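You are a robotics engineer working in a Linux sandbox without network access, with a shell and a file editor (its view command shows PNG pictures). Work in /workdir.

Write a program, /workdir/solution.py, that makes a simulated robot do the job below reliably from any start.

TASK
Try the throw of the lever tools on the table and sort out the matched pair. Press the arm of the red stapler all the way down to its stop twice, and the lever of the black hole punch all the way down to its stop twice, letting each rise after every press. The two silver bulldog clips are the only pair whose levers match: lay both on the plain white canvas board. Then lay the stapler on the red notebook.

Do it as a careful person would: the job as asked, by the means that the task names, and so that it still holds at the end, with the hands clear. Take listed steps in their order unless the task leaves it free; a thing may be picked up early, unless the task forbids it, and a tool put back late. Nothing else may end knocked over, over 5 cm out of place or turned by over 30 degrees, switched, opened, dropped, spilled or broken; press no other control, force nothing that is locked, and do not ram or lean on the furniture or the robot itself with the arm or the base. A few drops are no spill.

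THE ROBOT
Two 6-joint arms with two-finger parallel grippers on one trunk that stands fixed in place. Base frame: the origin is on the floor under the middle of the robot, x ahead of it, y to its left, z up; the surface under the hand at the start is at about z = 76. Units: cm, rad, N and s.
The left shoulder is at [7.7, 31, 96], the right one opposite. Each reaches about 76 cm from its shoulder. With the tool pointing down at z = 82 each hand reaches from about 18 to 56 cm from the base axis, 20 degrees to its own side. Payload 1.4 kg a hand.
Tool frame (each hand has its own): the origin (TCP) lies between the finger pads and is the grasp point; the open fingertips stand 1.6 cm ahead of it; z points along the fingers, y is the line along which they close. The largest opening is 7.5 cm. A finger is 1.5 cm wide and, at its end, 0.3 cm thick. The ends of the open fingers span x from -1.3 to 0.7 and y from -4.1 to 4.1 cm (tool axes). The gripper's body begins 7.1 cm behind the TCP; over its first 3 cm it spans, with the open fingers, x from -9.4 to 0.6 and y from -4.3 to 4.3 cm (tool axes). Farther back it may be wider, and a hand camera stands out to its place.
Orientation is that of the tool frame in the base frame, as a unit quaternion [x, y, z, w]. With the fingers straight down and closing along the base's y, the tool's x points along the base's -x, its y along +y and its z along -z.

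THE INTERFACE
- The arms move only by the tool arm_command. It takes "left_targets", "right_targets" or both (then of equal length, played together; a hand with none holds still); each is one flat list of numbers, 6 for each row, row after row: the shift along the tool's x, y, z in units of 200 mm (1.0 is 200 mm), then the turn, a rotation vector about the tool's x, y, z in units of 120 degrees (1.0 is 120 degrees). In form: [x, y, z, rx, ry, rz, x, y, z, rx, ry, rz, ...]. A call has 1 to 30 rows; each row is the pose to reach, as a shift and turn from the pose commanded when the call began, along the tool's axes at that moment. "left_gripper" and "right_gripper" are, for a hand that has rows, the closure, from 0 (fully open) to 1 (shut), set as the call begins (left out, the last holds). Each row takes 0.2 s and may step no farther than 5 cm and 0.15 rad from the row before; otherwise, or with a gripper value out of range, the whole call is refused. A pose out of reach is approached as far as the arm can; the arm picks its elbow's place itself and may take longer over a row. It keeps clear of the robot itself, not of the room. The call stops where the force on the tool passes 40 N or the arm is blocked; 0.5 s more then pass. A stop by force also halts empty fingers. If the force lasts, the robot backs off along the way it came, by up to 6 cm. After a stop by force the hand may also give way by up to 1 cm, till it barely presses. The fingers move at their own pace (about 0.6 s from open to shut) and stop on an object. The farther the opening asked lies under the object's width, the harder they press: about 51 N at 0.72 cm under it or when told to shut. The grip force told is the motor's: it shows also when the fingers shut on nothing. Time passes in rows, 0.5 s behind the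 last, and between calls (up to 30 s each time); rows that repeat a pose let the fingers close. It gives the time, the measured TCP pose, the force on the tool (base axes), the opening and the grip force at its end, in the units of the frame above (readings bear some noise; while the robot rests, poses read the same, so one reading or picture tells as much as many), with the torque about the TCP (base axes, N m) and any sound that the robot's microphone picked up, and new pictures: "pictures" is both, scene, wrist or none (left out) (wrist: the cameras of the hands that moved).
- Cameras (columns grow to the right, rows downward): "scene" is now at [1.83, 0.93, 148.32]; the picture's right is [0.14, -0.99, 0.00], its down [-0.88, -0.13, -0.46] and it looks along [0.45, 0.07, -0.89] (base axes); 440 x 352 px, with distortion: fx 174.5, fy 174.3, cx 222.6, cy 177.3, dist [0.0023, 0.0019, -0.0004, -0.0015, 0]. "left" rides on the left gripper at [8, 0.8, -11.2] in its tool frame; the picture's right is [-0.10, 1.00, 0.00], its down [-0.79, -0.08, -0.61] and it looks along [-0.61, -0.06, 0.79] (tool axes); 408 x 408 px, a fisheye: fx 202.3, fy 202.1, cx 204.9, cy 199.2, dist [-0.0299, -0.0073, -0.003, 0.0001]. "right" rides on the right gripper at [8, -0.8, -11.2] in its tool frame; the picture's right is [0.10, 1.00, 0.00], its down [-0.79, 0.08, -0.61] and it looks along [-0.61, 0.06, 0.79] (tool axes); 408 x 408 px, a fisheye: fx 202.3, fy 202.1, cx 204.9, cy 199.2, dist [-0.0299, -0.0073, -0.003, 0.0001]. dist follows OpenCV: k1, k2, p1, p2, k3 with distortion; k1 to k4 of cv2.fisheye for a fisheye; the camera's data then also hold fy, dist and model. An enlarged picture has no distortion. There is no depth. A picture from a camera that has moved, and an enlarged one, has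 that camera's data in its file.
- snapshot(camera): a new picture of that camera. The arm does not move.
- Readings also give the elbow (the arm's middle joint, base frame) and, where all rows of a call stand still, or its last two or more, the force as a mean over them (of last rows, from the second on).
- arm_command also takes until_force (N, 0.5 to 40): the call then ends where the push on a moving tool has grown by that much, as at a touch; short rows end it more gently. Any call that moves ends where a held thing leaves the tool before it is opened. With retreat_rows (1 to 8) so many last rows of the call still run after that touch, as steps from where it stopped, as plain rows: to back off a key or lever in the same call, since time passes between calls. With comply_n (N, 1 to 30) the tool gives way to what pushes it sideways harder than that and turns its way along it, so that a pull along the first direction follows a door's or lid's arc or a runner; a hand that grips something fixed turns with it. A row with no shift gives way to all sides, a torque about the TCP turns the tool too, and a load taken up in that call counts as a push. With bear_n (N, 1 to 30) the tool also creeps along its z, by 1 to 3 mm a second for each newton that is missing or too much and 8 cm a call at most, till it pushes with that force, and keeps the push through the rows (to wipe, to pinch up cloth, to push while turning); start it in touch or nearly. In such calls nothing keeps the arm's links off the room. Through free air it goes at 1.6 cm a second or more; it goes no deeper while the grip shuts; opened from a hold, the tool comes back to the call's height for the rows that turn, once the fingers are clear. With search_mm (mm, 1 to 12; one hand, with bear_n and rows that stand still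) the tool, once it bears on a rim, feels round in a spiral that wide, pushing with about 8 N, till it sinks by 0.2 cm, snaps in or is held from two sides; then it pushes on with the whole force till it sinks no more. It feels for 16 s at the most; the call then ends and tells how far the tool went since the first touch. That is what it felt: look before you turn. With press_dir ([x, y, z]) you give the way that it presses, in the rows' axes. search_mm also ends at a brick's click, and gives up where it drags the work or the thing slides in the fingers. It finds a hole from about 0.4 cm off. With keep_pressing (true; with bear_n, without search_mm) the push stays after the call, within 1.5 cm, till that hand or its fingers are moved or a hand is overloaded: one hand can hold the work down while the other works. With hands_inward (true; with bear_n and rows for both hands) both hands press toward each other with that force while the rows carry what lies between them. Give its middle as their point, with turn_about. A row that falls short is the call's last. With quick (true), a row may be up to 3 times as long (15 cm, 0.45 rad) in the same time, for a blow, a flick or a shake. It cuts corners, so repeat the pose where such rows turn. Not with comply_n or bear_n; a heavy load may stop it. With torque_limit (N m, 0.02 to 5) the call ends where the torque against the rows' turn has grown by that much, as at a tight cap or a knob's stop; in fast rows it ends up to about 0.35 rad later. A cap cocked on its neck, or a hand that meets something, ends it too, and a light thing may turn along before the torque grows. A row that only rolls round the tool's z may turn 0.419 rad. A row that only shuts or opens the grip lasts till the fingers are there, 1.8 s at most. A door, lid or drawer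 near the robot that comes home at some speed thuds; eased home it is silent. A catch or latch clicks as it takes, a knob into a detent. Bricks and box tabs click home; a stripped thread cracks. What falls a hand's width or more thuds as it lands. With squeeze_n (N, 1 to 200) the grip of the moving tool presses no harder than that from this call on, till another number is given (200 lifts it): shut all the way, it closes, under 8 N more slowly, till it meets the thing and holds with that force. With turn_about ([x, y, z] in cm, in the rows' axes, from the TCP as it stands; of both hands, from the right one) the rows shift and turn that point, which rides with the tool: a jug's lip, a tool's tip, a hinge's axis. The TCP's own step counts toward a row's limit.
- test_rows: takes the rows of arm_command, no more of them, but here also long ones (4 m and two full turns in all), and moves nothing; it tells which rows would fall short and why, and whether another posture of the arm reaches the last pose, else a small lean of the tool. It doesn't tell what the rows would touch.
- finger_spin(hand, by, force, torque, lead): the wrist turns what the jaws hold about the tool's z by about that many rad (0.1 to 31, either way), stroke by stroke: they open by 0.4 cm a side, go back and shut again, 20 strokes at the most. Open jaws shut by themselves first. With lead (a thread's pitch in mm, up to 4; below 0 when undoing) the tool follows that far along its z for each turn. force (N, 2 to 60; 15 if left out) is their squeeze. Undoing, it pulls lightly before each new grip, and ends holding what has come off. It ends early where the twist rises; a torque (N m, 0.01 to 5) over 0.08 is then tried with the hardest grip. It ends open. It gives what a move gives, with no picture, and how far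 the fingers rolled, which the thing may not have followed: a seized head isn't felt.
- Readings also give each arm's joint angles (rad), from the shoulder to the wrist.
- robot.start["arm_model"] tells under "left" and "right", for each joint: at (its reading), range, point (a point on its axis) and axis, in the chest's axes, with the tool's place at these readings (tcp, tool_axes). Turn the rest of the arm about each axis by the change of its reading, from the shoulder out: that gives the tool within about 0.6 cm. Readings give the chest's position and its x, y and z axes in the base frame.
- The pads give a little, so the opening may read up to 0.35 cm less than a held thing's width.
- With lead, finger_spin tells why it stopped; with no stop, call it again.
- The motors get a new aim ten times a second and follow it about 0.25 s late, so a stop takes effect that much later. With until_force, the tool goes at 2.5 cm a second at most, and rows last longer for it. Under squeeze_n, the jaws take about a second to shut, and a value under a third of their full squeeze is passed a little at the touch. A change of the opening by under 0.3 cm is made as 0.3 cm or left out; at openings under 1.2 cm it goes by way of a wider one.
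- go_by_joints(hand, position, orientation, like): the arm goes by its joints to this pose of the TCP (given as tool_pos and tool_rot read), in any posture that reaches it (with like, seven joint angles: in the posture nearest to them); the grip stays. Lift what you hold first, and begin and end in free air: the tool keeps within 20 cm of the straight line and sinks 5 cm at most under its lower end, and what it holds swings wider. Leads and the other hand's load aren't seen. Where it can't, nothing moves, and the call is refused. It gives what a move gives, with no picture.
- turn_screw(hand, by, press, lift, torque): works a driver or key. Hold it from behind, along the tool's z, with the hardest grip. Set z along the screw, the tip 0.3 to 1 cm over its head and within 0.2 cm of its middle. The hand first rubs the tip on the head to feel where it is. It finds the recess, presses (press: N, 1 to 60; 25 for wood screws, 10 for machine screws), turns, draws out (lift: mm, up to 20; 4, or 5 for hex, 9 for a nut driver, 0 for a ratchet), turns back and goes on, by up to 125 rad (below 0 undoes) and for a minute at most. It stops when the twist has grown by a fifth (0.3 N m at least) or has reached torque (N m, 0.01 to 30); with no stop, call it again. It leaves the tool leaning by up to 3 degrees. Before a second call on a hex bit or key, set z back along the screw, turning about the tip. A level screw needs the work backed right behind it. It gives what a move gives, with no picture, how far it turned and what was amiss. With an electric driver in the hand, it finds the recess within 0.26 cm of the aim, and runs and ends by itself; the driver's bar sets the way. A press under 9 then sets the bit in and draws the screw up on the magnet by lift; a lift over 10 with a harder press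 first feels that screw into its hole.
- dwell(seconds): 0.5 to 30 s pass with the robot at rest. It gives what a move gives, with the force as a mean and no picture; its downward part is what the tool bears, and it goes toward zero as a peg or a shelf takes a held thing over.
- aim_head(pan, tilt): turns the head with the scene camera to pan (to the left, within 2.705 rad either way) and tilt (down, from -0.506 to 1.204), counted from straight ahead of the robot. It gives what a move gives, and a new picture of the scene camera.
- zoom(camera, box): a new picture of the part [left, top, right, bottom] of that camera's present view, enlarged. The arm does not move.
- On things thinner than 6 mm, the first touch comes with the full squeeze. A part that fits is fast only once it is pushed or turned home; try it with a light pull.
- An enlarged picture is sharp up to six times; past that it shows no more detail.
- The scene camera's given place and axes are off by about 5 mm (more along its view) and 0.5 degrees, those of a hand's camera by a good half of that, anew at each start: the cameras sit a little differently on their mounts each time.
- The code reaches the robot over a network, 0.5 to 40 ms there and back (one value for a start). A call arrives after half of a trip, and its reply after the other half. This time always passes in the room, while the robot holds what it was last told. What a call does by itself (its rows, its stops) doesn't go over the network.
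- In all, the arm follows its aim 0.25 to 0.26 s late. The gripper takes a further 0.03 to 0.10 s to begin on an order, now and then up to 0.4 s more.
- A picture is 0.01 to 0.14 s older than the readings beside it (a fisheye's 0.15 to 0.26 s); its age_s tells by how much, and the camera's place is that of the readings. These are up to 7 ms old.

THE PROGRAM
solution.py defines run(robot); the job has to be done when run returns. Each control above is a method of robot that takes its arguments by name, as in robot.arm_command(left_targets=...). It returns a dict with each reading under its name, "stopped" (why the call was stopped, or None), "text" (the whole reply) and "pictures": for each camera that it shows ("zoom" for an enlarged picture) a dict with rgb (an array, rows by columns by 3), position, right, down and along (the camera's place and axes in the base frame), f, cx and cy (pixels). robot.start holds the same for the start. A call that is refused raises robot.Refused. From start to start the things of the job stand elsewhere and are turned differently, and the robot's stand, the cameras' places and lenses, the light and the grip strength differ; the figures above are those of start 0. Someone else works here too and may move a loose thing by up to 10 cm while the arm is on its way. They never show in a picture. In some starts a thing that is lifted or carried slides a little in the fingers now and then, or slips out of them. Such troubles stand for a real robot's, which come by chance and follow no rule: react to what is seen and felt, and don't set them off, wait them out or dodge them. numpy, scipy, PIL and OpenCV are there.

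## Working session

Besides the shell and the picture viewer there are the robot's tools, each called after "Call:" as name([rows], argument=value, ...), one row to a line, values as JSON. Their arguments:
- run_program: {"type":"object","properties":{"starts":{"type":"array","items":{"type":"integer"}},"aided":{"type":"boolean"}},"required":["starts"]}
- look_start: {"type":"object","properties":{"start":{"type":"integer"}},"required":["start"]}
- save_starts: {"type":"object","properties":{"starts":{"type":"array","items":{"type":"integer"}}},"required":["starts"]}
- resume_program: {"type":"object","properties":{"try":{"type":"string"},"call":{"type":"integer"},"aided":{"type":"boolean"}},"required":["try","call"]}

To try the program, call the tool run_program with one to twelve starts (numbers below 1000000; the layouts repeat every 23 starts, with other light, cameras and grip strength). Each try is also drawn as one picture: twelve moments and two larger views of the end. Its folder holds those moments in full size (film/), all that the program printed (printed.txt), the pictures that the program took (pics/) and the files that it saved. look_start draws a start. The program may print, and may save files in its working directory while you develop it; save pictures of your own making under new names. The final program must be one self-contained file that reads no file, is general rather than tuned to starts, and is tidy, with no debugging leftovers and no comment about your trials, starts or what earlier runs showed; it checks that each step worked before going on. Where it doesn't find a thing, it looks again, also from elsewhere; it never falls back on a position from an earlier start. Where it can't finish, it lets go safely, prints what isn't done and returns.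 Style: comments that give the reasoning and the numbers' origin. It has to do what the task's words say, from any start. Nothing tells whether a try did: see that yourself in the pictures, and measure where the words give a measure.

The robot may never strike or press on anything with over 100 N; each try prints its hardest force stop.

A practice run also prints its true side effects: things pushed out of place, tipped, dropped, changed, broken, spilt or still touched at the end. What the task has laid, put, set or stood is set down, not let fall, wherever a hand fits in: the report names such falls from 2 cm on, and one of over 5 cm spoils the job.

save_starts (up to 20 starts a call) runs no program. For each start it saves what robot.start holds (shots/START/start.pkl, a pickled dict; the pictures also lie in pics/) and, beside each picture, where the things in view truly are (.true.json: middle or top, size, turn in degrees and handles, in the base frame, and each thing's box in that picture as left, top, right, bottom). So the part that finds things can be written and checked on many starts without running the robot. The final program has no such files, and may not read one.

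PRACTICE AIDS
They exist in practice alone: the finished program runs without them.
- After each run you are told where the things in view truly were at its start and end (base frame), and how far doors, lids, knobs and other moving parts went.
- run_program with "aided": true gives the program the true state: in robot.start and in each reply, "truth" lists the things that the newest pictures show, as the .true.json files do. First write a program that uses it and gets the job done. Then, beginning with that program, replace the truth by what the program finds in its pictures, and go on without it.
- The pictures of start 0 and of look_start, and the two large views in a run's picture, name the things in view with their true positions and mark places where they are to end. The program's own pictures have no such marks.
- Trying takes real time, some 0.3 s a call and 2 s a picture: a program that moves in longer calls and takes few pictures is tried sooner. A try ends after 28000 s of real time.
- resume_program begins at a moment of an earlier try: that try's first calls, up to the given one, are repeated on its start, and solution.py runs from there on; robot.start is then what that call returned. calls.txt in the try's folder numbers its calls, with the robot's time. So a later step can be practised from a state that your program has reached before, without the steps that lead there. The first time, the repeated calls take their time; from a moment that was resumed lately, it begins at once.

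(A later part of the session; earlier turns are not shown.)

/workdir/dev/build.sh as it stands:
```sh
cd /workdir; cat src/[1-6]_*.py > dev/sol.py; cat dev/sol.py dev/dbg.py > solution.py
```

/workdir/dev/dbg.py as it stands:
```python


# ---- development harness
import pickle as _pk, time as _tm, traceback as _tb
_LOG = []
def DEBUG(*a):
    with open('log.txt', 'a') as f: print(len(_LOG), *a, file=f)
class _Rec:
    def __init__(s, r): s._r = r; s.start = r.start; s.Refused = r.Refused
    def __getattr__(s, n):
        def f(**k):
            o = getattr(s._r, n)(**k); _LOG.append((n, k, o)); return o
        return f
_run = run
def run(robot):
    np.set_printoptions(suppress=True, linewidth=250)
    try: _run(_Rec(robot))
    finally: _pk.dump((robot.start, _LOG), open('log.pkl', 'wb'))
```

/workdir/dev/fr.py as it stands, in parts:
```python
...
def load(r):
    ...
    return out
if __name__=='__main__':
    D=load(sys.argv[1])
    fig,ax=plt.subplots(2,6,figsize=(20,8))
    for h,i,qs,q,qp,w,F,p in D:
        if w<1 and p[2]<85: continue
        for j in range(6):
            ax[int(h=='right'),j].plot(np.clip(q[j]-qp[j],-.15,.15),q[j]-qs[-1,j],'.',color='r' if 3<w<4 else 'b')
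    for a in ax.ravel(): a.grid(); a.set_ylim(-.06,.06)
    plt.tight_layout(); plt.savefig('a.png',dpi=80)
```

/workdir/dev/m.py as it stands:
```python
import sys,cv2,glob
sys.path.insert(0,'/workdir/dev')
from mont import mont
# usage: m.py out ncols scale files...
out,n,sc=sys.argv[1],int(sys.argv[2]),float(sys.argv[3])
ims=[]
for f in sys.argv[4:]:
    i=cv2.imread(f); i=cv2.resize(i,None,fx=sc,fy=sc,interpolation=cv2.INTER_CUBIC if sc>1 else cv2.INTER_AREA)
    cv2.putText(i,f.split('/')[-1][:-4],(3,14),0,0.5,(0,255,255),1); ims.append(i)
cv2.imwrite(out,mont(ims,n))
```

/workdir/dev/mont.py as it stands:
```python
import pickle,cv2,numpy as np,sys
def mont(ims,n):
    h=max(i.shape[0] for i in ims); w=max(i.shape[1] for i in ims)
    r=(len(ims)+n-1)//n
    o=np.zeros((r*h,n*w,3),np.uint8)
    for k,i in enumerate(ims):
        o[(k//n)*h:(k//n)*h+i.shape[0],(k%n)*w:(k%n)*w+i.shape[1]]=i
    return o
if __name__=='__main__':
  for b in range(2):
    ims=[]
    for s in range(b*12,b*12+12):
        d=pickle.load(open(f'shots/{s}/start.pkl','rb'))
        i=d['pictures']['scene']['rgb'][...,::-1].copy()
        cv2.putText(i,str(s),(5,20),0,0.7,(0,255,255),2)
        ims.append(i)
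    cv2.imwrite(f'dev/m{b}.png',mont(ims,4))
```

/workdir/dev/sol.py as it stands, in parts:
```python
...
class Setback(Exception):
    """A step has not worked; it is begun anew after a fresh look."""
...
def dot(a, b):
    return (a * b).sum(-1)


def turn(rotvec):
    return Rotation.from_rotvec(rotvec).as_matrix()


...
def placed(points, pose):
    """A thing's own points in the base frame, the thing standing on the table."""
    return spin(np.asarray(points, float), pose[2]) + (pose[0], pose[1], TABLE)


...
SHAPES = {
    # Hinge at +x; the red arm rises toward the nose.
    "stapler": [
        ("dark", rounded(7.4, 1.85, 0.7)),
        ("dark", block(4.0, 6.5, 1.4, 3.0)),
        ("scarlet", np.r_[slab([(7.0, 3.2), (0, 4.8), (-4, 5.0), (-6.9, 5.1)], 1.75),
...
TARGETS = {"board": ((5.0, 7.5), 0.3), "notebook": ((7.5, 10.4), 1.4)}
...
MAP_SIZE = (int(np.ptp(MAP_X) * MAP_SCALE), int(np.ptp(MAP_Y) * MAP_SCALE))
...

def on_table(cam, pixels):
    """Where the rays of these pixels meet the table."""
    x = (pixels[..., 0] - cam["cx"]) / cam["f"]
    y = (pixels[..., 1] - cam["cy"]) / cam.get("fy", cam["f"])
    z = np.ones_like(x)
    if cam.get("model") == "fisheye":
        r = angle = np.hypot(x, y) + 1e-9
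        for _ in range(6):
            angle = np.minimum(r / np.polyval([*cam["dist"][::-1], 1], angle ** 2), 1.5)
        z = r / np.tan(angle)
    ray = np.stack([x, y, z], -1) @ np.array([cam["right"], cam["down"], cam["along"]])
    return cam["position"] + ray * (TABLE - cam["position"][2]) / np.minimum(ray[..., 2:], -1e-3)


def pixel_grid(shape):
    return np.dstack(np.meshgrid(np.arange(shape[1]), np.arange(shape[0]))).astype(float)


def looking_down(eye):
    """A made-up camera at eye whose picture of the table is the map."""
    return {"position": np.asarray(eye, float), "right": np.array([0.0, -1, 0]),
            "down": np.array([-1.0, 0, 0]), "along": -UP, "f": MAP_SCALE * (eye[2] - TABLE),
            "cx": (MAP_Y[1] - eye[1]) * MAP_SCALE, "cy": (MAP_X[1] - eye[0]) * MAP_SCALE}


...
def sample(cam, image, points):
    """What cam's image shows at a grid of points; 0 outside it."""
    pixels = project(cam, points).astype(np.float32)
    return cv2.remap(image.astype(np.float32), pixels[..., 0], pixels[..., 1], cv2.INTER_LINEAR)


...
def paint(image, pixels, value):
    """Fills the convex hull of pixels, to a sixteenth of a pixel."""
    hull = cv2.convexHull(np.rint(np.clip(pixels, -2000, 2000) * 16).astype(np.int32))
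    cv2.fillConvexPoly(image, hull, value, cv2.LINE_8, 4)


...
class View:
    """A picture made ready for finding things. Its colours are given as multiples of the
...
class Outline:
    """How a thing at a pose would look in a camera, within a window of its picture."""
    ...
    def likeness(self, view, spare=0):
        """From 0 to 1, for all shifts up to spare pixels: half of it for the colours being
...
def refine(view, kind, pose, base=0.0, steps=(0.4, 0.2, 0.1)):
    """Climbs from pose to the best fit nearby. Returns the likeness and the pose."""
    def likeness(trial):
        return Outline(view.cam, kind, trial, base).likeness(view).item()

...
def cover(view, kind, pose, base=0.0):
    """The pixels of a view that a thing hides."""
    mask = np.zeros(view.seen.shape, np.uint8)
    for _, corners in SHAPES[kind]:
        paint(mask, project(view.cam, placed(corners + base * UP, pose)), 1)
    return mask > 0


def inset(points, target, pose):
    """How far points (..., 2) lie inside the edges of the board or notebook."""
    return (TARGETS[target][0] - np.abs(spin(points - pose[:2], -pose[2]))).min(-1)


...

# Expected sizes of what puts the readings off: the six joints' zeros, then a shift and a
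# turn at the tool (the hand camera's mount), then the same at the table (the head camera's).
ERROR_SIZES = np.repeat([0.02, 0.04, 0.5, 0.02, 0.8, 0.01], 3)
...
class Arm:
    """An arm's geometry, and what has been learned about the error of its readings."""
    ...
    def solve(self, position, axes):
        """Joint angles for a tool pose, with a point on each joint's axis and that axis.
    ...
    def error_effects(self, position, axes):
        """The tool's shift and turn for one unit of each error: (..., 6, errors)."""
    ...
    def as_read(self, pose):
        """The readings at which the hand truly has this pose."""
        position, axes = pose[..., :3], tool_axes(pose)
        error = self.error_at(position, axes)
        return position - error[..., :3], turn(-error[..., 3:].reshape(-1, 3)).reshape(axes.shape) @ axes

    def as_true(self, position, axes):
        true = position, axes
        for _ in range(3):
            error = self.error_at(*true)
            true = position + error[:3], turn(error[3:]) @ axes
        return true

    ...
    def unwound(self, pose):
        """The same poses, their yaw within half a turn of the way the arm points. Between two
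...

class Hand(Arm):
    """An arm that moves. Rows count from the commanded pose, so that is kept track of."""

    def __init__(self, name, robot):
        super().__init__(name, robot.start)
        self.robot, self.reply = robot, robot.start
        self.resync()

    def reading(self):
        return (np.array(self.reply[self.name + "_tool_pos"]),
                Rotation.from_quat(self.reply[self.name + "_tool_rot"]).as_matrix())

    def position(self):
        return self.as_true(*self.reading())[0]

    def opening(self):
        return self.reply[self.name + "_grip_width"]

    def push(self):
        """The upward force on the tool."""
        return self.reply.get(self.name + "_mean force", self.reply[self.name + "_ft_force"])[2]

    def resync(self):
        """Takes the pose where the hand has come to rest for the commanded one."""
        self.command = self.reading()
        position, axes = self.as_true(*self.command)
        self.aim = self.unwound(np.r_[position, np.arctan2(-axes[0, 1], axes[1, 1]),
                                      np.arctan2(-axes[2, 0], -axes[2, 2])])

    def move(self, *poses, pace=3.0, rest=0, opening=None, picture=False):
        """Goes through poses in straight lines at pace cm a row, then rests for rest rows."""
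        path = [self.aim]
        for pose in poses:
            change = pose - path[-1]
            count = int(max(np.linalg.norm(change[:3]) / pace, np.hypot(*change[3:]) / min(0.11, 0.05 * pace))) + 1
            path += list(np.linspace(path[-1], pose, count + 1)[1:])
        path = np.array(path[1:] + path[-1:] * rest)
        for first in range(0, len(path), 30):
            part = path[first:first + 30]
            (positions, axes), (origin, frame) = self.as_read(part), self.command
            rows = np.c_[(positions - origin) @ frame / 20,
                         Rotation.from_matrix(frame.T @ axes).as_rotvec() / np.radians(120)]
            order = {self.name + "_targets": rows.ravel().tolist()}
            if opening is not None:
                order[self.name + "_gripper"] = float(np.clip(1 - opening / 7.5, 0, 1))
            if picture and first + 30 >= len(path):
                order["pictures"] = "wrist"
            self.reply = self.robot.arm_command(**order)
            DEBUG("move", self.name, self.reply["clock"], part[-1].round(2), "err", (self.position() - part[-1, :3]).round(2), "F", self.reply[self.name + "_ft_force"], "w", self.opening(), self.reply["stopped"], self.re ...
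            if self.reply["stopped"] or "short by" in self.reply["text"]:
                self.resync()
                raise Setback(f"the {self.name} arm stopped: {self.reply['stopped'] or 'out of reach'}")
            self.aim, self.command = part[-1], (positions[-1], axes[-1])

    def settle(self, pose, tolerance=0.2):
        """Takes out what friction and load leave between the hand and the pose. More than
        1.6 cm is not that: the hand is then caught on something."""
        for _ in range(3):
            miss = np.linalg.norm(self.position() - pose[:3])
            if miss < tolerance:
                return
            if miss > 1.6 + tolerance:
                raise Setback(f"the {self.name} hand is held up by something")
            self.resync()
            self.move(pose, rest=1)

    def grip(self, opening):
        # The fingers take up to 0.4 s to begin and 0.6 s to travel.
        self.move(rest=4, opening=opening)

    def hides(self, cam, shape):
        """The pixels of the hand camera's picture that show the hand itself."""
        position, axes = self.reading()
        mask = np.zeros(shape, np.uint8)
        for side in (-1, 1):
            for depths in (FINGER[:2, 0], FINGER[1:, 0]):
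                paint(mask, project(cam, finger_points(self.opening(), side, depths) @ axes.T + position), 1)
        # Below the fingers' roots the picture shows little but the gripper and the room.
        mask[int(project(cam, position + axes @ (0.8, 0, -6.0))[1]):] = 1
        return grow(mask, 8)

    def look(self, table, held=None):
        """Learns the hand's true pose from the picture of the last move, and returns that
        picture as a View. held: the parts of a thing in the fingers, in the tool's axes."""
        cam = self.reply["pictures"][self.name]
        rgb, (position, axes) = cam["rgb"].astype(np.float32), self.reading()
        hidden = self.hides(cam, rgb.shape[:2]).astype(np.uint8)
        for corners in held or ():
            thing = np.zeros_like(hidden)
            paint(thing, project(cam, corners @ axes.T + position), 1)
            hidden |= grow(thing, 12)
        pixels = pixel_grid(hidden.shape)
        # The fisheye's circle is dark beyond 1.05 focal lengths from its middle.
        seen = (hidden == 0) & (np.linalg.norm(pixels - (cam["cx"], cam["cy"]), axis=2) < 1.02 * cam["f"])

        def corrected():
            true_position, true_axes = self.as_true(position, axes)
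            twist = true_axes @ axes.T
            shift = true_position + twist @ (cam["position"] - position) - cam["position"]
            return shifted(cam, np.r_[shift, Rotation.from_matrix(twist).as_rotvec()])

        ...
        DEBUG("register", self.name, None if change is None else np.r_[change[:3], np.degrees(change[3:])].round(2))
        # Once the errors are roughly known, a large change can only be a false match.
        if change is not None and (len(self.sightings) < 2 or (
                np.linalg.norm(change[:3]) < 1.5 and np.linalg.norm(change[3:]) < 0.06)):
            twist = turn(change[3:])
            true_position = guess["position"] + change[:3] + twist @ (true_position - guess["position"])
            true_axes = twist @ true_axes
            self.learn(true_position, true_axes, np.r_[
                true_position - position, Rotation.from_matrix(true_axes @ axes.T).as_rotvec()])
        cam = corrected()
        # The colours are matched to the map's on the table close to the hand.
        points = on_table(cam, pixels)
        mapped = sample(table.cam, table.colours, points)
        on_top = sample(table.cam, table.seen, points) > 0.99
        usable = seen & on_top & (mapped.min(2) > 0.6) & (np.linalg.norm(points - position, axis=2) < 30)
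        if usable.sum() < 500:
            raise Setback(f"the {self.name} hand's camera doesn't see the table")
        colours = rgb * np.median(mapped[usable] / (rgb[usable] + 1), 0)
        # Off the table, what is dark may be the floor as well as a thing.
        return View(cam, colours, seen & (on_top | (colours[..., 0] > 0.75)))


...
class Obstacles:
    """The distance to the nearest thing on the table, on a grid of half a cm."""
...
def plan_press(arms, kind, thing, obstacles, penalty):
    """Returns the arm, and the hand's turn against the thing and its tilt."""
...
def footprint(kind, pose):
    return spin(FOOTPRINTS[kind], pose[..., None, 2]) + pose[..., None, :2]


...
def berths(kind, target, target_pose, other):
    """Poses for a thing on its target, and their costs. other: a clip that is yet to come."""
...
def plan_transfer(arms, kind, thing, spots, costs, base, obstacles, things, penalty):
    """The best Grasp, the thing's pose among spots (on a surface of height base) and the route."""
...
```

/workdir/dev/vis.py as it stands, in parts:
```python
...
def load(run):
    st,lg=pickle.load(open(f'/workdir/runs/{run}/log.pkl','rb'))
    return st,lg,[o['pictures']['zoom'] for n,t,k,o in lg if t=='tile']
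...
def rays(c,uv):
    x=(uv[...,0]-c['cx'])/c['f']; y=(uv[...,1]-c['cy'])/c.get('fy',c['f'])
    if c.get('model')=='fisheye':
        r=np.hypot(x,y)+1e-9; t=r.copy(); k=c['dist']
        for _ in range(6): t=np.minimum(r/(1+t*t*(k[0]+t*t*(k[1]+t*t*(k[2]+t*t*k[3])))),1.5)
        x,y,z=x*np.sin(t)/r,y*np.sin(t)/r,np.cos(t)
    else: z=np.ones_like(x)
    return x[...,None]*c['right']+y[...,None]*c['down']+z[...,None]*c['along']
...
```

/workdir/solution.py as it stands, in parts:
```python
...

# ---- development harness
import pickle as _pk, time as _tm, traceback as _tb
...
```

```bash
cd /workdir/dev; cat > plot.py <<'E'
import numpy as np,cv2
def scatter(pts,xl,yl,size=(260,300),title=''):
    im=np.full((size[1],size[0],3),255,np.uint8)
    f=lambda x,y:(int((x-xl[0])/(xl[1]-xl[0])*(size[0]-1)),int((yl[1]-y)/(yl[1]-yl[0])*(size[1]-1)))
    for y in np.linspace(*yl,11): cv2.line(im,f(xl[0],y),f(xl[1],y),(220,220,220))
    cv2.line(im,f(0,yl[0]),f(0,yl[1]),(120,120,120)); cv2.line(im,f(xl[0],0),f(xl[1],0),(120,120,120))
    for x,y,c in pts: cv2.circle(im,f(x,y),2,c,-1)
    cv2.putText(im,title,(3,14),0,0.45,(0,0,0)); cv2.rectangle(im,(0,0),(size[0]-1,size[1]-1),(0,0,0))
    return im
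E
sed -i '/matplotlib/d' fr.py; python - <<'E'
s=open('/workdir/dev/fr.py').read()
s=s[:s.index("if __name__")]+'''if __name__=='__main__':
    from plot import scatter; from mont import mont
    D=load(sys.argv[1]); ims=[]
    for hh in('left','right'):
      for j in range(6):
        ims.append(scatter([(np.clip(q[j]-qp[j],-.14,.14),q[j]-qs[-1,j],(0,0,255) if 3<w<4 else (255,0,0)) for h,i,qs,q,qp,w,F,p in D if h==hh and not(w<1 and p[2]<85)],(-.15,.15),(-.05,.05),title=f'{hh} {j}'))
    cv2.imwrite('a.png',mont(ims,6))
'''
open('/workdir/dev/fr.py','w').write(s)
E
python fr.py 009_start0
```

```text
(no output)
```

View /workdir/dev/a.png

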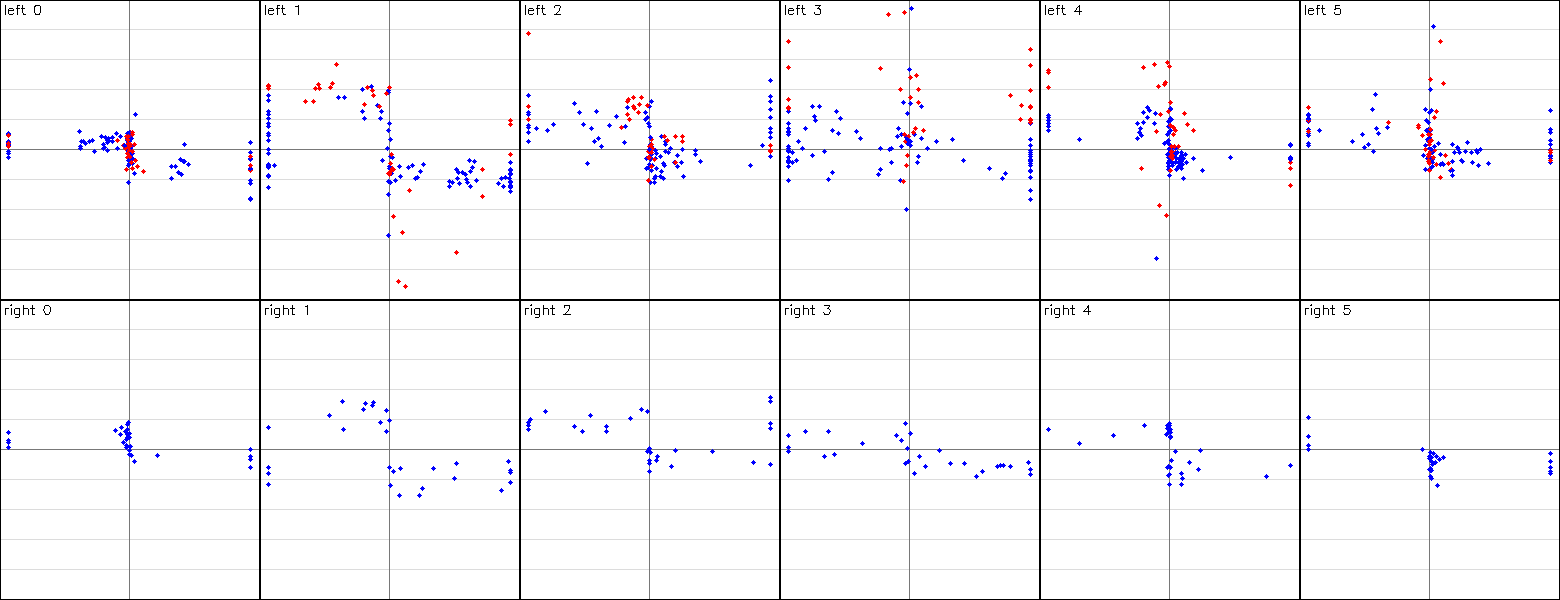

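```bash
cd /workdir/dev; cat > rp.py <<'E'
# replay a logged run through the run's own solution.py, with hooks
import pickle,sys,re,os
import numpy as np,cv2
class End(Exception): pass
def replay(run,hook,src=None):
    st,lg=pickle.load(open(f'/workdir/runs/{run}/log.pkl','rb'))
    s=open(src or f'/workdir/runs/{run}/solution.py').read().split('# ---- development harness')[0]
    G={'DEBUG':lambda *a:None,'DEBUG_VIEW':lambda *a:None}; exec(s,G)
    class R:
        start=st; i=0
        class Refused(Exception): pass
        def __getattr__(self,n):
            def f(**k):
                if R.i>=len(lg) or lg[R.i][0]!=n: raise End
                R.i+=1; return lg[R.i-1][-1]
            return f
    hook(G,R)
    try: G['run'](R())
    except End: print('end at',R.i)
    return G
E
cat > q.py <<'E'
from rp import *
out=[]
def hook(G,R):
    c=G['Job'].confirm
    def confirm(self,view,kind,pose,base):
        out.append((R.i,dict(cam=view.cam,colours=view.colours,seen=view.seen),kind,pose,base))
        if R.i>200: raise End
        return c(self,view,kind,pose,base)
    G['Job'].confirm=confirm
replay('009_start0',hook)
pickle.dump(out,open('views9.pkl','wb'))
E
time python q.py; cat > q2.py <<'E'
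import pickle
def DEBUG(*a): pass
exec(open('sol.py').read())
from mont import mont
ims=[]
for i,v,kind,pose,base in pickle.load(open('views9.pkl','rb')):
    if i not in(69,78,101,114,197): continue
    V=View(**v); l0=Outline(V.cam,kind,pose,base).likeness(V).item(); l,p=refine(V,kind,pose,base); print(i,kind,round(l0,2),round(l,2),(p-pose).round(2))
    im=(np.clip(V.colours*[180,140,100],0,255)*(.5+.5*V.seen[...,None])).astype(np.uint8)[...,::-1].copy()
    for q,c in((pose,(0,255,0)),(p,(255,0,0))): cv2.drawContours(im,cv2.findContours(cover(V,kind,q,base).astype(np.uint8),0,2)[0],-1,c,1)
    ims.append(im)
ims.append((np.dstack([V.colour[k] for k in('white','dark','red')])*255).astype(np.uint8))
cv2.imwrite('a.png',mont(ims,3))
E
python q2.py
```

```text
Setback: the left hand is held up by something
Setback: the left hand is held up by something
Setback: the left hand is held up by something
Setback: the left hand is held up by something
Setback: the left hand is held up by something
Setback: the notebook is not where it was
end at 213
69 clip 0.48 0.55 [ 0.15 -0.17  0.08]
78 board 0.7 0.83 [0.08 0.21 0.  ]
101 board 0.62 0.66 [ 0.01 -0.1   0.  ]
114 stapler 0.63 0.65 [-0.22  0.34 -0.01]
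197 notebook 0.22 0.69 [-2.33  0.83  0.  ]
real	0m47.013s
user	0m44.335s
sys	0m2.982s
```

View /workdir/dev/a.png

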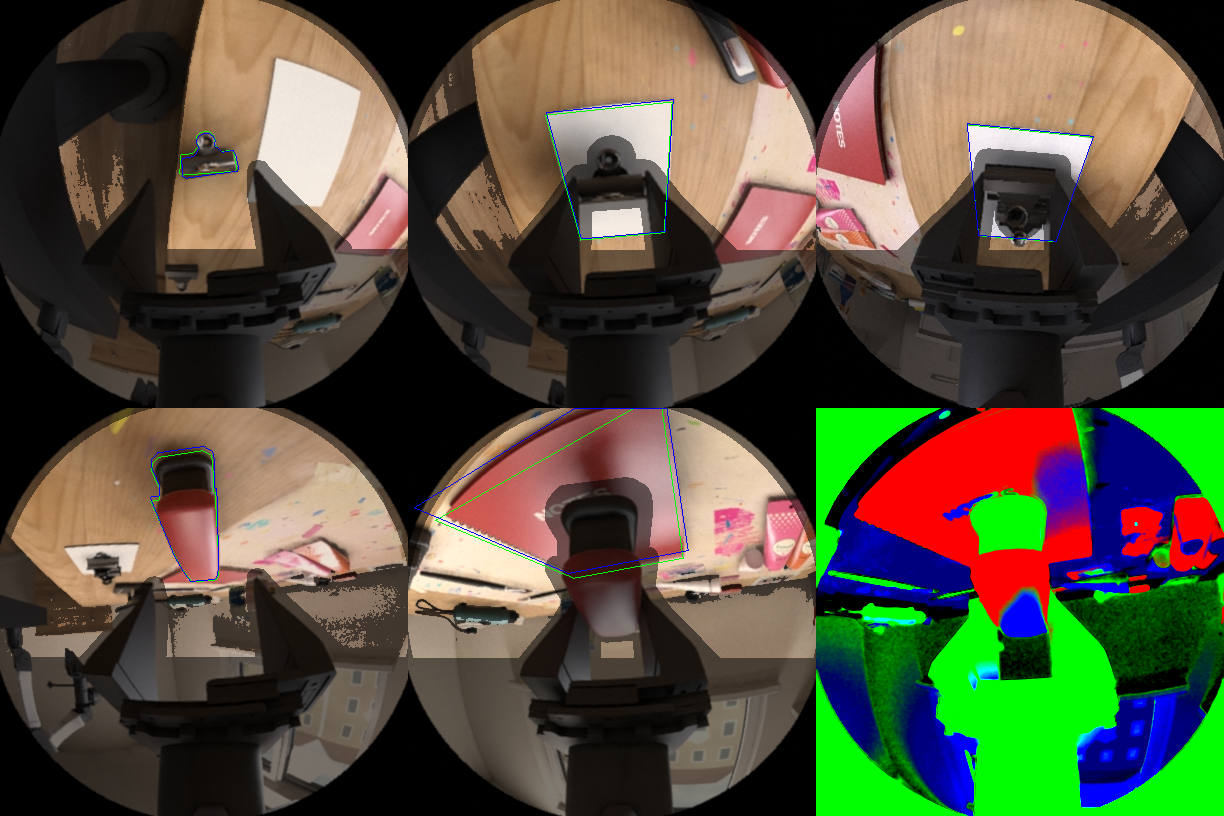

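```bash
cd /workdir/dev; cat > q3.py <<'E'
from fr import *
D=load('009_start0')
st,lg=pickle.load(open(f'/workdir/runs/009_start0/log.pkl','rb'))
for h,i,qs,q,qp,w,F,p in D:
    if i in(194,195,196,197,198,199,200,201,241,242,243,244,245,246,247,248,249,250,251):
        o=lg[i-1][-1]; R=Rotation.from_quat(o['left_tool_rot']).as_matrix()
        print(i,np.array(o['left_tool_pos']),'tilt',round(np.arctan2(-R[2,0],-R[2,2]),3),'q',q,'lag',(q-qs[-1]).round(3)*100)
for i in(189,190,196,219,244):
    for t in lg[i][-1].get('truth',[]):
        if t['name'] in('stapler','stapler arm'): print(i+1,{k:v for k,v in t.items() if k in('centre','yaw','tilt','now','foot_top_z')})
print(lg[250][-1]['text'][:900])
E
python q3.py; cd /workdir/runs/009_start0/pics; python /workdir/dev/m.py /workdir/dev/a.png 3 1 225_left.png 250_left.png 277_left.png
```

```text
194 [38.21 20.65 79.83] tilt 0.816 q [-0.06  0.28  2.25 -0.17 -0.64 -0.75] lag [ 0.2 -0.6 -0.3  0.7 -0.1 -0.2]
195 [37.05 20.82 81.79] tilt 0.784 q [-0.06  0.18  2.23 -0.01 -0.63 -0.75] lag [ 0.1  1.6  1.7  1.   0.6 -0.1]
196 [38.22 20.7  83.23] tilt 0.809 q [-0.06  0.15  2.21  0.   -0.63 -0.75] lag [-0.3  1.5  1.6  1.6  1.6  0.3]
197 [62.37 -4.98 84.45] tilt 0.808 q [-0.58  1.24  0.35  0.52  0.13  0.17] lag [ 0.1  1.   1.   2.8 -0.6 -0. ]
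198 [38.83 20.69 83.37] tilt 0.812 q [-0.06  0.16  2.19 -0.   -0.63 -0.75] lag [-0.7  2.1 -0.1  1.7  2.6  1. ]
199 [38.19 20.82 83.25] tilt 0.817 q [-0.05  0.15  2.21 -0.   -0.65 -0.76] lag [-0.6  1.4  0.3  2.4  2.8  0.7]
200 [38.56 20.74 80.48] tilt 0.832 q [-0.05  0.26  2.25 -0.17 -0.65 -0.76] lag [-0.3 -1.6  0.4  3.6  2.2  0.5]
201 [38.72 20.56 80.09] tilt 0.843 q [-0.05  0.28  2.25 -0.2  -0.66 -0.76] lag [-0.2 -1.4  0.3  2.7  1.2  1.1]
241 [38.55 19.97 80.07] tilt 0.824 q [-0.07  0.29  2.22 -0.14 -0.66 -0.8 ] lag [-0.1 -0.8  0.2 -1.1  0.1  0.3]
242 [37.78 20.05 82.04] tilt 0.793 q [-0.07  0.2   2.19  0.01 -0.65 -0.79] lag [ 0.4  2.2  0.8  1.   0.1 -0.9]
243 [38.32 19.96 83.04] tilt 0.805 q [-0.08  0.18  2.18  0.03 -0.65 -0.77] lag [ 0.3  2.1  1.2  2.   0.7 -0.2]
244 [38.66 20.02 83.19] tilt 0.813 q [-0.07  0.18  2.17  0.02 -0.65 -0.78] lag [ 0.6  2.1  1.5  2.   1.3 -0. ]
245 [62.33 -4.9  84.84] tilt 0.816 q [-0.58  1.21  0.39  0.49  0.13  0.17] lag [ 0.5 -0.2  3.9  1.4 -1.2 -0.4]
246 [39.28 19.78 83.57] tilt 0.816 q [-0.08  0.18  2.16  0.01 -0.63 -0.76] lag [-0.5  2.1 -0.   1.4  2.7  1.4]
247 [38.51 20.06 83.25] tilt 0.819 q [-0.07  0.17  2.18  0.03 -0.66 -0.81] lag [-0.7  1.9  0.4  0.6  2.8  0.9]
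248 [38.65 19.73 81.34] tilt 0.851 q [-0.06  0.25  2.21 -0.1  -0.69 -0.79] lag [ 0.2 -3.5 -0.4  5.5 -0.6  2.2]
249 [38.64 19.65 81.16] tilt 0.86 q [-0.06  0.26  2.21 -0.11 -0.71 -0.79] lag [ 0.5 -4.4 -0.6  6.6 -1.9  2.4]
250 [38.73 19.53 80.76] tilt 0.866 q [-0.06  0.28  2.21 -0.14 -0.71 -0.78] lag [ 0.4 -4.6 -0.3  5.7 -2.2  3.6]
251 [38.73 19.55 81.08] tilt 0.877 q [-0.05  0.27  2.21 -0.13 -0.72 -0.77] lag [ 1.2 -5.3 -0.6  6.7 -3.6  4.1]
190 {'centre': [39.1, 20.0, 80.1], 'now': -0.0}
190 {'centre': [39.2, 19.9, 77.6], 'yaw': 122.0, 'tilt': 0, 'foot_top_z': [76.0, 79.2]}
191 {'centre': [39.1, 20.0, 80.1], 'now': -0.0}
191 {'centre': [39.2, 19.9, 77.6], 'yaw': 122.0, 'tilt': 0, 'foot_top_z': [76.0, 79.2]}
197 {'centre': [63.6, -4.9, 84.3], 'now': -0.0}
197 {'centre': [63.8, -4.9, 81.8], 'yaw': 158.0, 'tilt': 3, 'foot_top_z': [79.8, 83.7]}
220 {'centre': [63.6, -4.8, 84.2], 'now': -0.0}
220 {'centre': [63.7, -4.8, 81.7], 'yaw': 159.0, 'tilt': 2, 'foot_top_z': [79.9, 83.5]}
245 {'centre': [63.4, -4.8, 82.7], 'now': -0.0}
245 {'centre': [63.6, -4.9, 80.2], 'yaw': 159.0, 'tilt': 2, 'foot_top_z': [78.5, 82.0]}
clock: 415.3
left_tool_pos: [38.73, 19.55, 81.08]
left_tool_rot: [0.449, 0.786, -0.23, 0.357]
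left_ft_force: [-1.0, 0.1, 1.0]
left_mean force: [-0.36, 0.31, 1.11]
left_ft_torque: [0.0, 0.05, 0.0]
left_grip_width: 5.2
left_finger_force: 0.0
left_joint angles: [0.051, 0.276, 0.0, 2.452, -0.134, 0.845, -0.773]
left_elbow: [15.19, 29.5, 121.39]
left hand out of reach, approached as far as the arm can: row 1 (row 1: the arm can't take that pose from this posture; short by 0.0 cm and 0.052 rad)
right_tool_pos: [24.44, -43.63, 96.83]
right_tool_rot: [0.196, 0.978, 0.005, 0.072]
right_ft_force: [-0.9, 0.7, -0.5]
right_mean force: [-0.3, 0.14, -0.09]
right_ft_torque: [-0.01, -0.01, 0.03]
right_grip_width: 7.48
right_finger_force: 0.1
right_joint angles: [-0.642, -0.117, 0.0, 1.967, 1.166, 1.499, -0.243]
right_elbow: [5.09, -29.39, 122.2]
left joints allow a turn about the tool's z of: [1.222, -2.
```

View /workdir/dev/a.png

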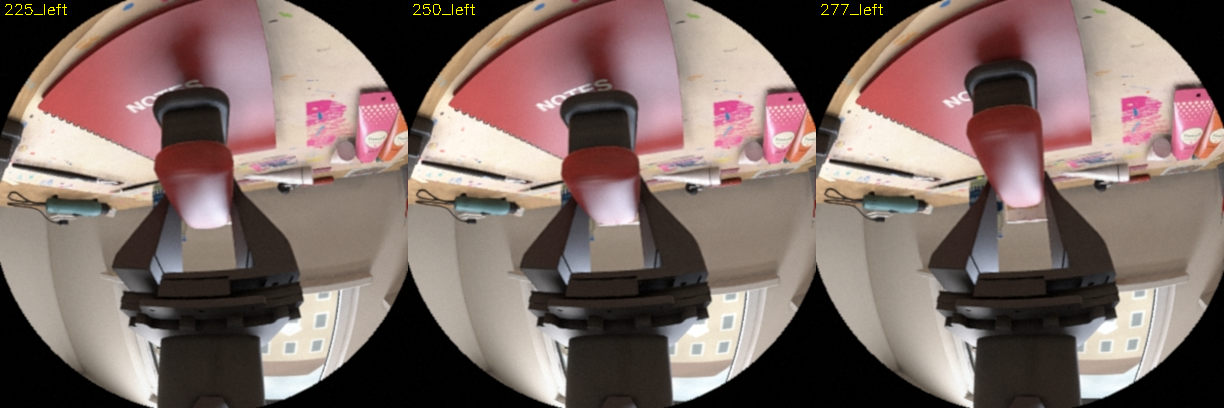

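```bash
cd /workdir/dev; cat > q4.py <<'E'
from fr import *
for r in sys.argv[1:]:
  D=load(r)
  for hh in('left','right'):
    S=[];Lg=[]; head=np.zeros(6); last=None
    for h,i,qs,q,qp,w,F,p in D:
        if h!=hh: continue
        for a in qs:
            if last is not None: head=np.clip(head+(a-last)/0.01,-1,1)
            last=a
        if (w<1 and p[2]<85) or 1<w<7 or q[2]<.6: continue
        S.append(np.where(np.abs(q-qp)>.01,head,0)); Lg.append(qs[-1]-q)
    S=np.array(S);Lg=np.array(Lg)
    if len(S)<4: continue
    o=[]
    for j in range(6):
        a,b=Lg[S[:,j]>.9,j],Lg[S[:,j]<-.9,j]
        o.append((np.median(a)-np.median(b))*500 if len(a) and len(b) else np.nan)
    print(r,hh,len(S),np.array(o).round(0))
E
python q4.py 009_start0 006_start2 006_start7 006_start18 007_start23 008_start5 2>&1 | tail -14
```

```text
009_start0 left 79 [ 4. 10.  5.  3.  6.  4.]
009_start0 right 20 [ 3. 11.  6.  5.  7.  4.]
006_start2 left 14 [ 3. 11.  7.  3. nan  4.]
006_start2 right 14 [ 2. 13.  9.  5. nan  5.]
006_start7 left 14 [ 3.  8.  6.  3. nan  4.]
006_start7 right 14 [ 2. 12.  9.  5. nan  5.]
006_start18 left 14 [ 6. 12. 11.  5. nan  7.]
006_start18 right 14 [ 3.  9.  7.  7. nan  3.]
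007_start23 left 23 [ 3. 12.  8.  5.  4.  3.]
007_start23 right 14 [ 2.  7.  9.  8. nan  3.]
```

```bash
cd /workdir; python - <<'E'
import re
p='src/4_arm.py'; s=open(p).read()
s=s.replace('''
# Expected sizes of what puts''','''# Friction leaves a joint this far behind its command: half the gap between the readings
# after a move one way and after one the other way.
JOINT_LAG = np.array([0.003, 0.010, 0.006, 0.004, 0.005, 0.004])

# Expected sizes of what puts''')
a=s.index('class Hand(Arm):'); b=s.index('    def hides(self')
s=s[:a]+'''class Hand(Arm):
    """An arm that moves. Rows count from the commanded pose, so that is kept track of."""

    def __init__(self, name, robot):
        super().__init__(name, robot.start)
        self.robot, self.reply = robot, robot.start
        # The way each joint last moved, from -1 to 1.
        self.heading = np.zeros(6)
        self.resync()

    def reading(self):
        return (np.array(self.reply[self.name + "_tool_pos"]),
                Rotation.from_quat(self.reply[self.name + "_tool_rot"]).as_matrix())

    def position(self):
        return self.as_true(*self.reading())[0]

    def opening(self):
        return self.reply[self.name + "_grip_width"]

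    def push(self):
        """The upward force on the tool."""
        return self.reply.get(self.name + "_mean force", self.reply[self.name + "_ft_force"])[2]

    def led(self, position, axes, heading):
        """The command that brings the hand to rest at a pose in spite of friction."""
        lead = dot(self.error_effects(position, axes)[..., :6], (JOINT_LAG * heading)[..., None, :])
        return position + lead[..., :3], turn(lead[..., 3:]) @ axes

    def resync(self):
        """Reckons the commanded pose anew from where the free hand rests. The next moves
        then make up for whatever else holds the hand off its command, such as a load."""
        self.angles = self.solve(*self.reading())[0]
        self.command = self.led(*self.reading(), self.heading)
        position, axes = self.as_true(*self.reading())
        self.aim = self.unwound(np.r_[position, np.arctan2(-axes[0, 1], axes[1, 1]),
                                      np.arctan2(-axes[2, 0], -axes[2, 2])])

    def move(self, *poses, pace=2.5, rest=0, opening=None, picture=False):
        """Goes through poses in straight lines at pace cm a row, then rests for rest rows.
        At the most, a row and the lead stay within the 5 cm and 0.15 rad that are allowed."""
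        path = [self.aim]
        for pose in poses:
            change = pose - path[-1]
            rows = max(np.linalg.norm(change[:3]) / pace, np.hypot(*change[3:]) / min(0.09, 0.05 * pace))
            path += list(np.linspace(path[-1], pose, int(rows) + 2)[1:])
        path = np.array(path[1:] + path[-1:] * rest)
        for first in range(0, len(path), 30):
            part = path[first:first + 30]
            wanted, headings = self.as_read(part), []
            for angles in self.solve(*wanted)[0]:
                self.heading = np.clip(self.heading + (angles - self.angles) / 0.003, -1, 1)
                self.angles = angles
                headings.append(self.heading)
            (positions, axes), (origin, frame) = self.led(*wanted, np.array(headings)), self.command
            rows = np.c_[(positions - origin) @ frame / 20,
                         Rotation.from_matrix(frame.T @ axes).as_rotvec() / np.radians(120)]
            order = {self.name + "_targets": rows.ravel().tolist()}
            if opening is not None:
                order[self.name + "_gripper"] = float(np.clip(1 - opening / 7.5, 0, 1))
            if picture and first + 30 >= len(path):
                order["pictures"] = "wrist"
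            self.reply = self.robot.arm_command(**order)
            DEBUG("move", self.name, self.reply["clock"], part[-1].round(2), "err", (self.position() - part[-1, :3]).round(2), "F", self.reply[self.name + "_ft_force"], "w", self.opening(), self.reply["stopped"], self.reply.get("heard", ""), [l for l in self.reply["text"].split("\\n") if "reach" in l or "short" in l])
            if self.reply["stopped"] or (poses and "short by" in self.reply["text"]):
                self.resync()
                raise Setback(f"the {self.name} arm stopped: {self.reply['stopped'] or 'out of reach'}")
            self.aim, self.command = part[-1], (positions[-1], axes[-1])

    def settle(self, pose, tolerance=0.2):
        """Takes out what is left between the hand and the pose. Friction and load account for
        2 cm at the most; beyond that the hand is caught on something."""
        for _ in range(3):
            miss = np.linalg.norm(self.position() - pose[:3])
            if miss < tolerance:
                return
            if miss > 2.5:
                raise Setback(f"the {self.name} hand is held up by something")
            self.resync()
            self.move(pose, rest=1)

    def grip(self, opening):
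        # The fingers take up to 0.4 s to begin and 0.6 s to travel.
        self.move(rest=4, opening=opening)

'''+s[b:]
s=s.replace('''true_position - position, Rotation.from_matrix(true_axes @ axes.T).as_rotvec()])
        cam = corrected()''','''true_position - position, Rotation.from_matrix(true_axes @ axes.T).as_rotvec()])
        self.resync()
        cam = corrected()''')
s=s.replace('''        return View(cam, colours, seen & (on_top | (colours[..., 0] > 0.75)))''','''        seen &= on_top | (colours[..., 0] > 0.75)
        # Outlines are drawn with straight edges, so the fisheye's bending is taken out.
        straight = {**cam, "model": None, "f": 170, "fy": 170, "cx": 280, "cy": 280}
        points = cam["position"] + rays(straight, pixel_grid((561, 561)))
        return View(straight, sample(cam, colours, points), sample(cam, seen, points) > 0.99)''')
open(p,'w').write(s)
p='src/2_cam.py'; s=open(p).read()
s=s.replace('''def on_table(cam, pixels):
    """Where the rays of these pixels meet the table."""
''','''def rays(cam, pixels):
''')
s=s.replace('''    ray = np.stack([x, y, z], -1) @ np.array([cam["right"], cam["down"], cam["along"]])
''','''    return np.stack([x, y, z], -1) @ np.array([cam["right"], cam["down"], cam["along"]])


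def on_table(cam, pixels):
    """Where the rays of these pixels meet the table."""
    ray = rays(cam, pixels)
''')
open(p,'w').write(s)
E
cat > dev/p.py <<'E'
# offline planner test from the saved truths
import pickle,json,glob,time,sys
L=[]
def DEBUG(*a): L.append(a)
def DEBUG_VIEW(*a): pass
exec(open('/workdir/dev/sol.py').read())
np.set_printoptions(suppress=True,linewidth=200,precision=2)
names={'bulldog clip':'clip','spare journal':'notebook','white canvas board':'board','hole punch':'hole punch','stapler':'stapler'}
def layout(n):
    th={k:[] for k in names.values()}
    for s in (n,n+23):
      for f in glob.glob(f'/workdir/shots/{s}/pics/*.true.json'):
        for t in json.load(open(f))['things']:
            k=names.get(t['name'])
            if k:
                p=np.array([*t['centre'][:2],np.radians(t['yaw']+90*(k=='hole punch'))])
                if len(th[k])<(2 if k=='clip' else 1) and all(np.hypot(*(p-q)[:2])>3.5 for q in th[k]): th[k].append(p)
    return th
blank=View(looking_down((2,0,148)),np.ones((*MAP_SIZE,3),np.float32),np.ones(MAP_SIZE,bool))
if __name__=='__main__':
  for n in map(int,sys.argv[1:]):
    th=layout(n); st=pickle.load(open(f'/workdir/shots/{n}/start.pkl','rb')); arms=[Arm(h,st) for h in('left','right')]
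    if any(len(v)<(2 if k=='clip' else 1) for k,v in th.items()): print(n,'missing',{k:len(v) for k,v in th.items()}); 
    o=[];t0=time.time()
    for k in('stapler','hole punch'):
        if not th[k]: continue
        try: a,tu,ti=plan_press(arms,k,th[k][0],Obstacles(blank,th,th[k][0]),{}); o.append(f'{a.name[0]}{ti:.1f}')
        except Setback: o.append('FAIL')
    def tr(k,t,target,other=None):
        r=plan_transfer(arms,k,t,*berths(k,target,th[target][0],other),TARGETS[target][1],Obstacles(blank,th,t),th,{})
        if r is None: o.append('| FAIL'); return
        g,sp,ro=r; th[k]=[sp if p is t else p for p in th[k]]
        o.append(f'| c{L[-1][2]:.1f} {g.arm.name[0]} f{g.flip:.0f} s{g.shift} t{g.tilt} h{ro[0][2]-g.pose(t,0)[2]:.1f} in{inset(footprint(k,sp),target,th[target][0]).min():.1f}')
    if th['board']:
        cl=sorted(th['clip'],key=lambda c:np.hypot(*(c-th['board'][0])[:2]))
        for i,c in enumerate(cl): tr('clip',c,'board',*cl[i+1:])
    if th['stapler'] and th['notebook']: tr('stapler',th['stapler'][0],'notebook')
    print(n,*o,f'{time.time()-t0:.0f}s')
E
sh dev/build.sh; cd dev; python p.py $(seq 0 22)
```

```text
0 l0.0 r0.0 | c0.6 l f0 s0 t0 h2.0 in1.4 | c0.8 r f0 s0 t0.15 h2.0 in2.0 | c2.9 l f3 s0 t0.87 h3.2 in2.4 2s
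1 l0.0 r0.0 | c1.2 r f3 s0 t0.3 h2.0 in1.4 | FAIL | c1.9 r f3 s0 t0.5 h3.2 in2.4 3s
2 l0.0 r0.0 | c0.8 r f3 s0 t0.3 h2.0 in2.0 | c1.2 l f0 s0 t0.3 h2.0 in2.2 | c4.4 r f3 s0 t0.87 h4.5 in1.7 3s
3 l0.0 r0.0 | c0.7 r f3 s0 t0 h2.0 in2.0 | c1.6 r f0 s0 t0.3 h3.0 in2.2 | c2.3 r f0 s0 t0.72 h3.2 in2.4 3s
4 l0.0 r0.0 | c0.8 r f0 s0 t0.3 h2.0 in2.0 | c1.2 r f3 s0 t0.3 h2.0 in2.2 | c4.7 r f0 s0 t0.72 h3.2 in0.5 2s
5 l0.0 r0.5 | c0.9 r f0 s0 t0.3 h2.0 in2.0 | c1.3 r f0 s0 t0.15 h2.0 in2.2 | c9.3 r f3 s1.5 t0.87 h3.2 in0.3 3s
6 l0.0 r0.0 | c0.8 l f0 s0 t0.15 h2.0 in1.4 | c1.0 r f0 s0 t0.15 h2.0 in2.0 | c3.1 l f3 s0 t0.72 h3.2 in1.7 2s
7 l0.0 r0.0 | c0.6 l f3 s0 t0 h2.0 in2.0 | c1.0 l f3 s0 t0.3 h2.0 in2.4 | c2.3 l f3 s0 t0.72 h3.2 in2.4 2s
8 l0.0 r0.0 | c0.7 l f3 s0 t0 h2.0 in1.4 | c0.8 r f3 s0 t0 h2.0 in2.0 | c2.3 l f0 s0 t0.72 h3.2 in2.6 2s
9 l0.0 r0.0 | c0.8 l f3 s0 t0 h2.0 in2.0 | c1.0 r f0 s0 t0.15 h2.0 in2.4 | c6.7 l f0 s-3 t0.87 h3.2 in0.5 2s
10 l0.0 r0.0 | c0.6 r f0 s0 t0 h2.0 in2.0 | c1.2 r f3 s0 t0 h2.0 in2.2 | c2.2 l f0 s0 t0.62 h3.2 in2.3 3s
11 l0.0 r0.0 | c0.6 l f3 s0 t0 h2.0 in2.0 | c1.6 r f0 s0 t0.3 h2.0 in2.5 | c2.9 l f0 s0 t0.72 h4.5 in2.4 3s
12 l0.0 r0.0 | c0.7 l f3 s0 t0 h2.0 in2.0 | c3.6 l f3 s0 t0.45 h3.0 in1.6 | c3.3 l f0 s0 t0.8 h3.2 in1.7 3s
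13 l0.0 r0.0 | c1.1 r f3 s0 t0.15 h2.0 in2.0 | c1.6 r f0 s0 t0.3 h3.0 in2.2 | c2.9 r f0 s0 t0.72 h4.5 in2.2 3s
14 l0.0 r0.0 | c0.8 r f0 s0 t0.3 h2.0 in2.0 | c0.9 r f3 s0 t0 h2.0 in2.0 | c6.8 l f0 s-3 t0.87 h3.2 in0.7 2s
15 l0.0 r0.0 | c0.9 l f3 s0 t0.3 h2.0 in2.0 | c5.7 l f0 s0 t0.6 h4.5 in2.2 | c2.7 r f0 s0 t0.8 h3.2 in2.6 2s
16 l0.0 r0.0 | c0.7 r f3 s0 t0 h2.0 in2.0 | c1.5 r f0 s0 t0.15 h3.0 in2.2 | c5.9 l f0 s-1.5 t0.87 h3.2 in0.5 2s
17 l0.0 r0.0 | c0.7 r f3 s0 t0 h2.0 in2.0 | c1.0 l f3 s0 t0.15 h2.0 in2.2 | c2.4 l f0 s0 t0.62 h3.2 in2.3 3s
18 l0.0 r0.0 | c3.3 r f0 s0 t0.6 h2.0 in2.0 | c1.0 l f3 s0 t0.15 h2.0 in2.2 | c13.8 l f0 s-1.5 t0.8 h3.2 in-0.4 2s
19 l0.0 r0.0 | c0.7 r f3 s0 t0.15 h2.0 in2.0 | c1.8 l f3 s0 t0.3 h2.0 in2.2 | c3.3 r f0 s0 t0.87 h4.5 in2.4 2s
20 l0.0 r0.0 | c0.7 r f0 s0 t0 h2.0 in2.0 | c4.1 l f0 s0 t0.15 h4.5 in1.4 | c4.6 l f0 s0 t0.8 h3.2 in1.1 4s
21 l0.0 r0.0 | c0.9 l f0 s0 t0 h2.0 in2.0 | c1.3 l f3 s0 t0.45 h2.0 in2.5 | c2.6 l f0 s0 t0.8 h3.2 in2.4 2s
22 l0.0 r0.0 | c0.7 r f0 s0 t0 h2.0 in2.0 | c1.4 r f3 s0 t0.3 h2.0 in2.4 | c2.2 l f3 s0 t0.5 h3.2 in2.3 3s
```

```bash
cd /workdir/dev; cat > draw.py <<'E'
from p import *
from mont import mont
def draw(th,title='',S=5):
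    im=np.full((75*S,80*S,3),230,np.uint8)
    f=lambda p:np.stack([(42-p[...,1])*S,(88-p[...,0])*S],-1)
    for k,c in(('notebook',(120,120,220)),('board',(255,255,255)),('hole punch',(40,40,40)),('stapler',(0,0,220)),('clip',(120,80,0))):
        for p in th[k]:
            for _,co in SHAPES[k]: paint(im,f(placed(co,p)),c)
    cv2.putText(im,title,(3,16),0,0.6,(0,0,0),2); cv2.rectangle(im,(0,0),im.shape[1::-1],(0,0,0))
    return im
if __name__=='__main__':
    cv2.imwrite('a.png',mont([draw(layout(n),str(n),3) for n in range(23)],6)); print(layout(1))
E
python draw.py
```

```text
{'clip': [array([34.4 , 14.1 , -0.96]), array([ 28.1 , -21.2 ,  -2.95])], 'notebook': [array([ 58.6 , -12.9 ,  -1.61])], 'board': [array([31.6 , -7.6 , -1.15])], 'hole punch': [array([ 38., -23.,   0.])], 'stapler': [array([40.9 , 11.  , -1.57])]}
```

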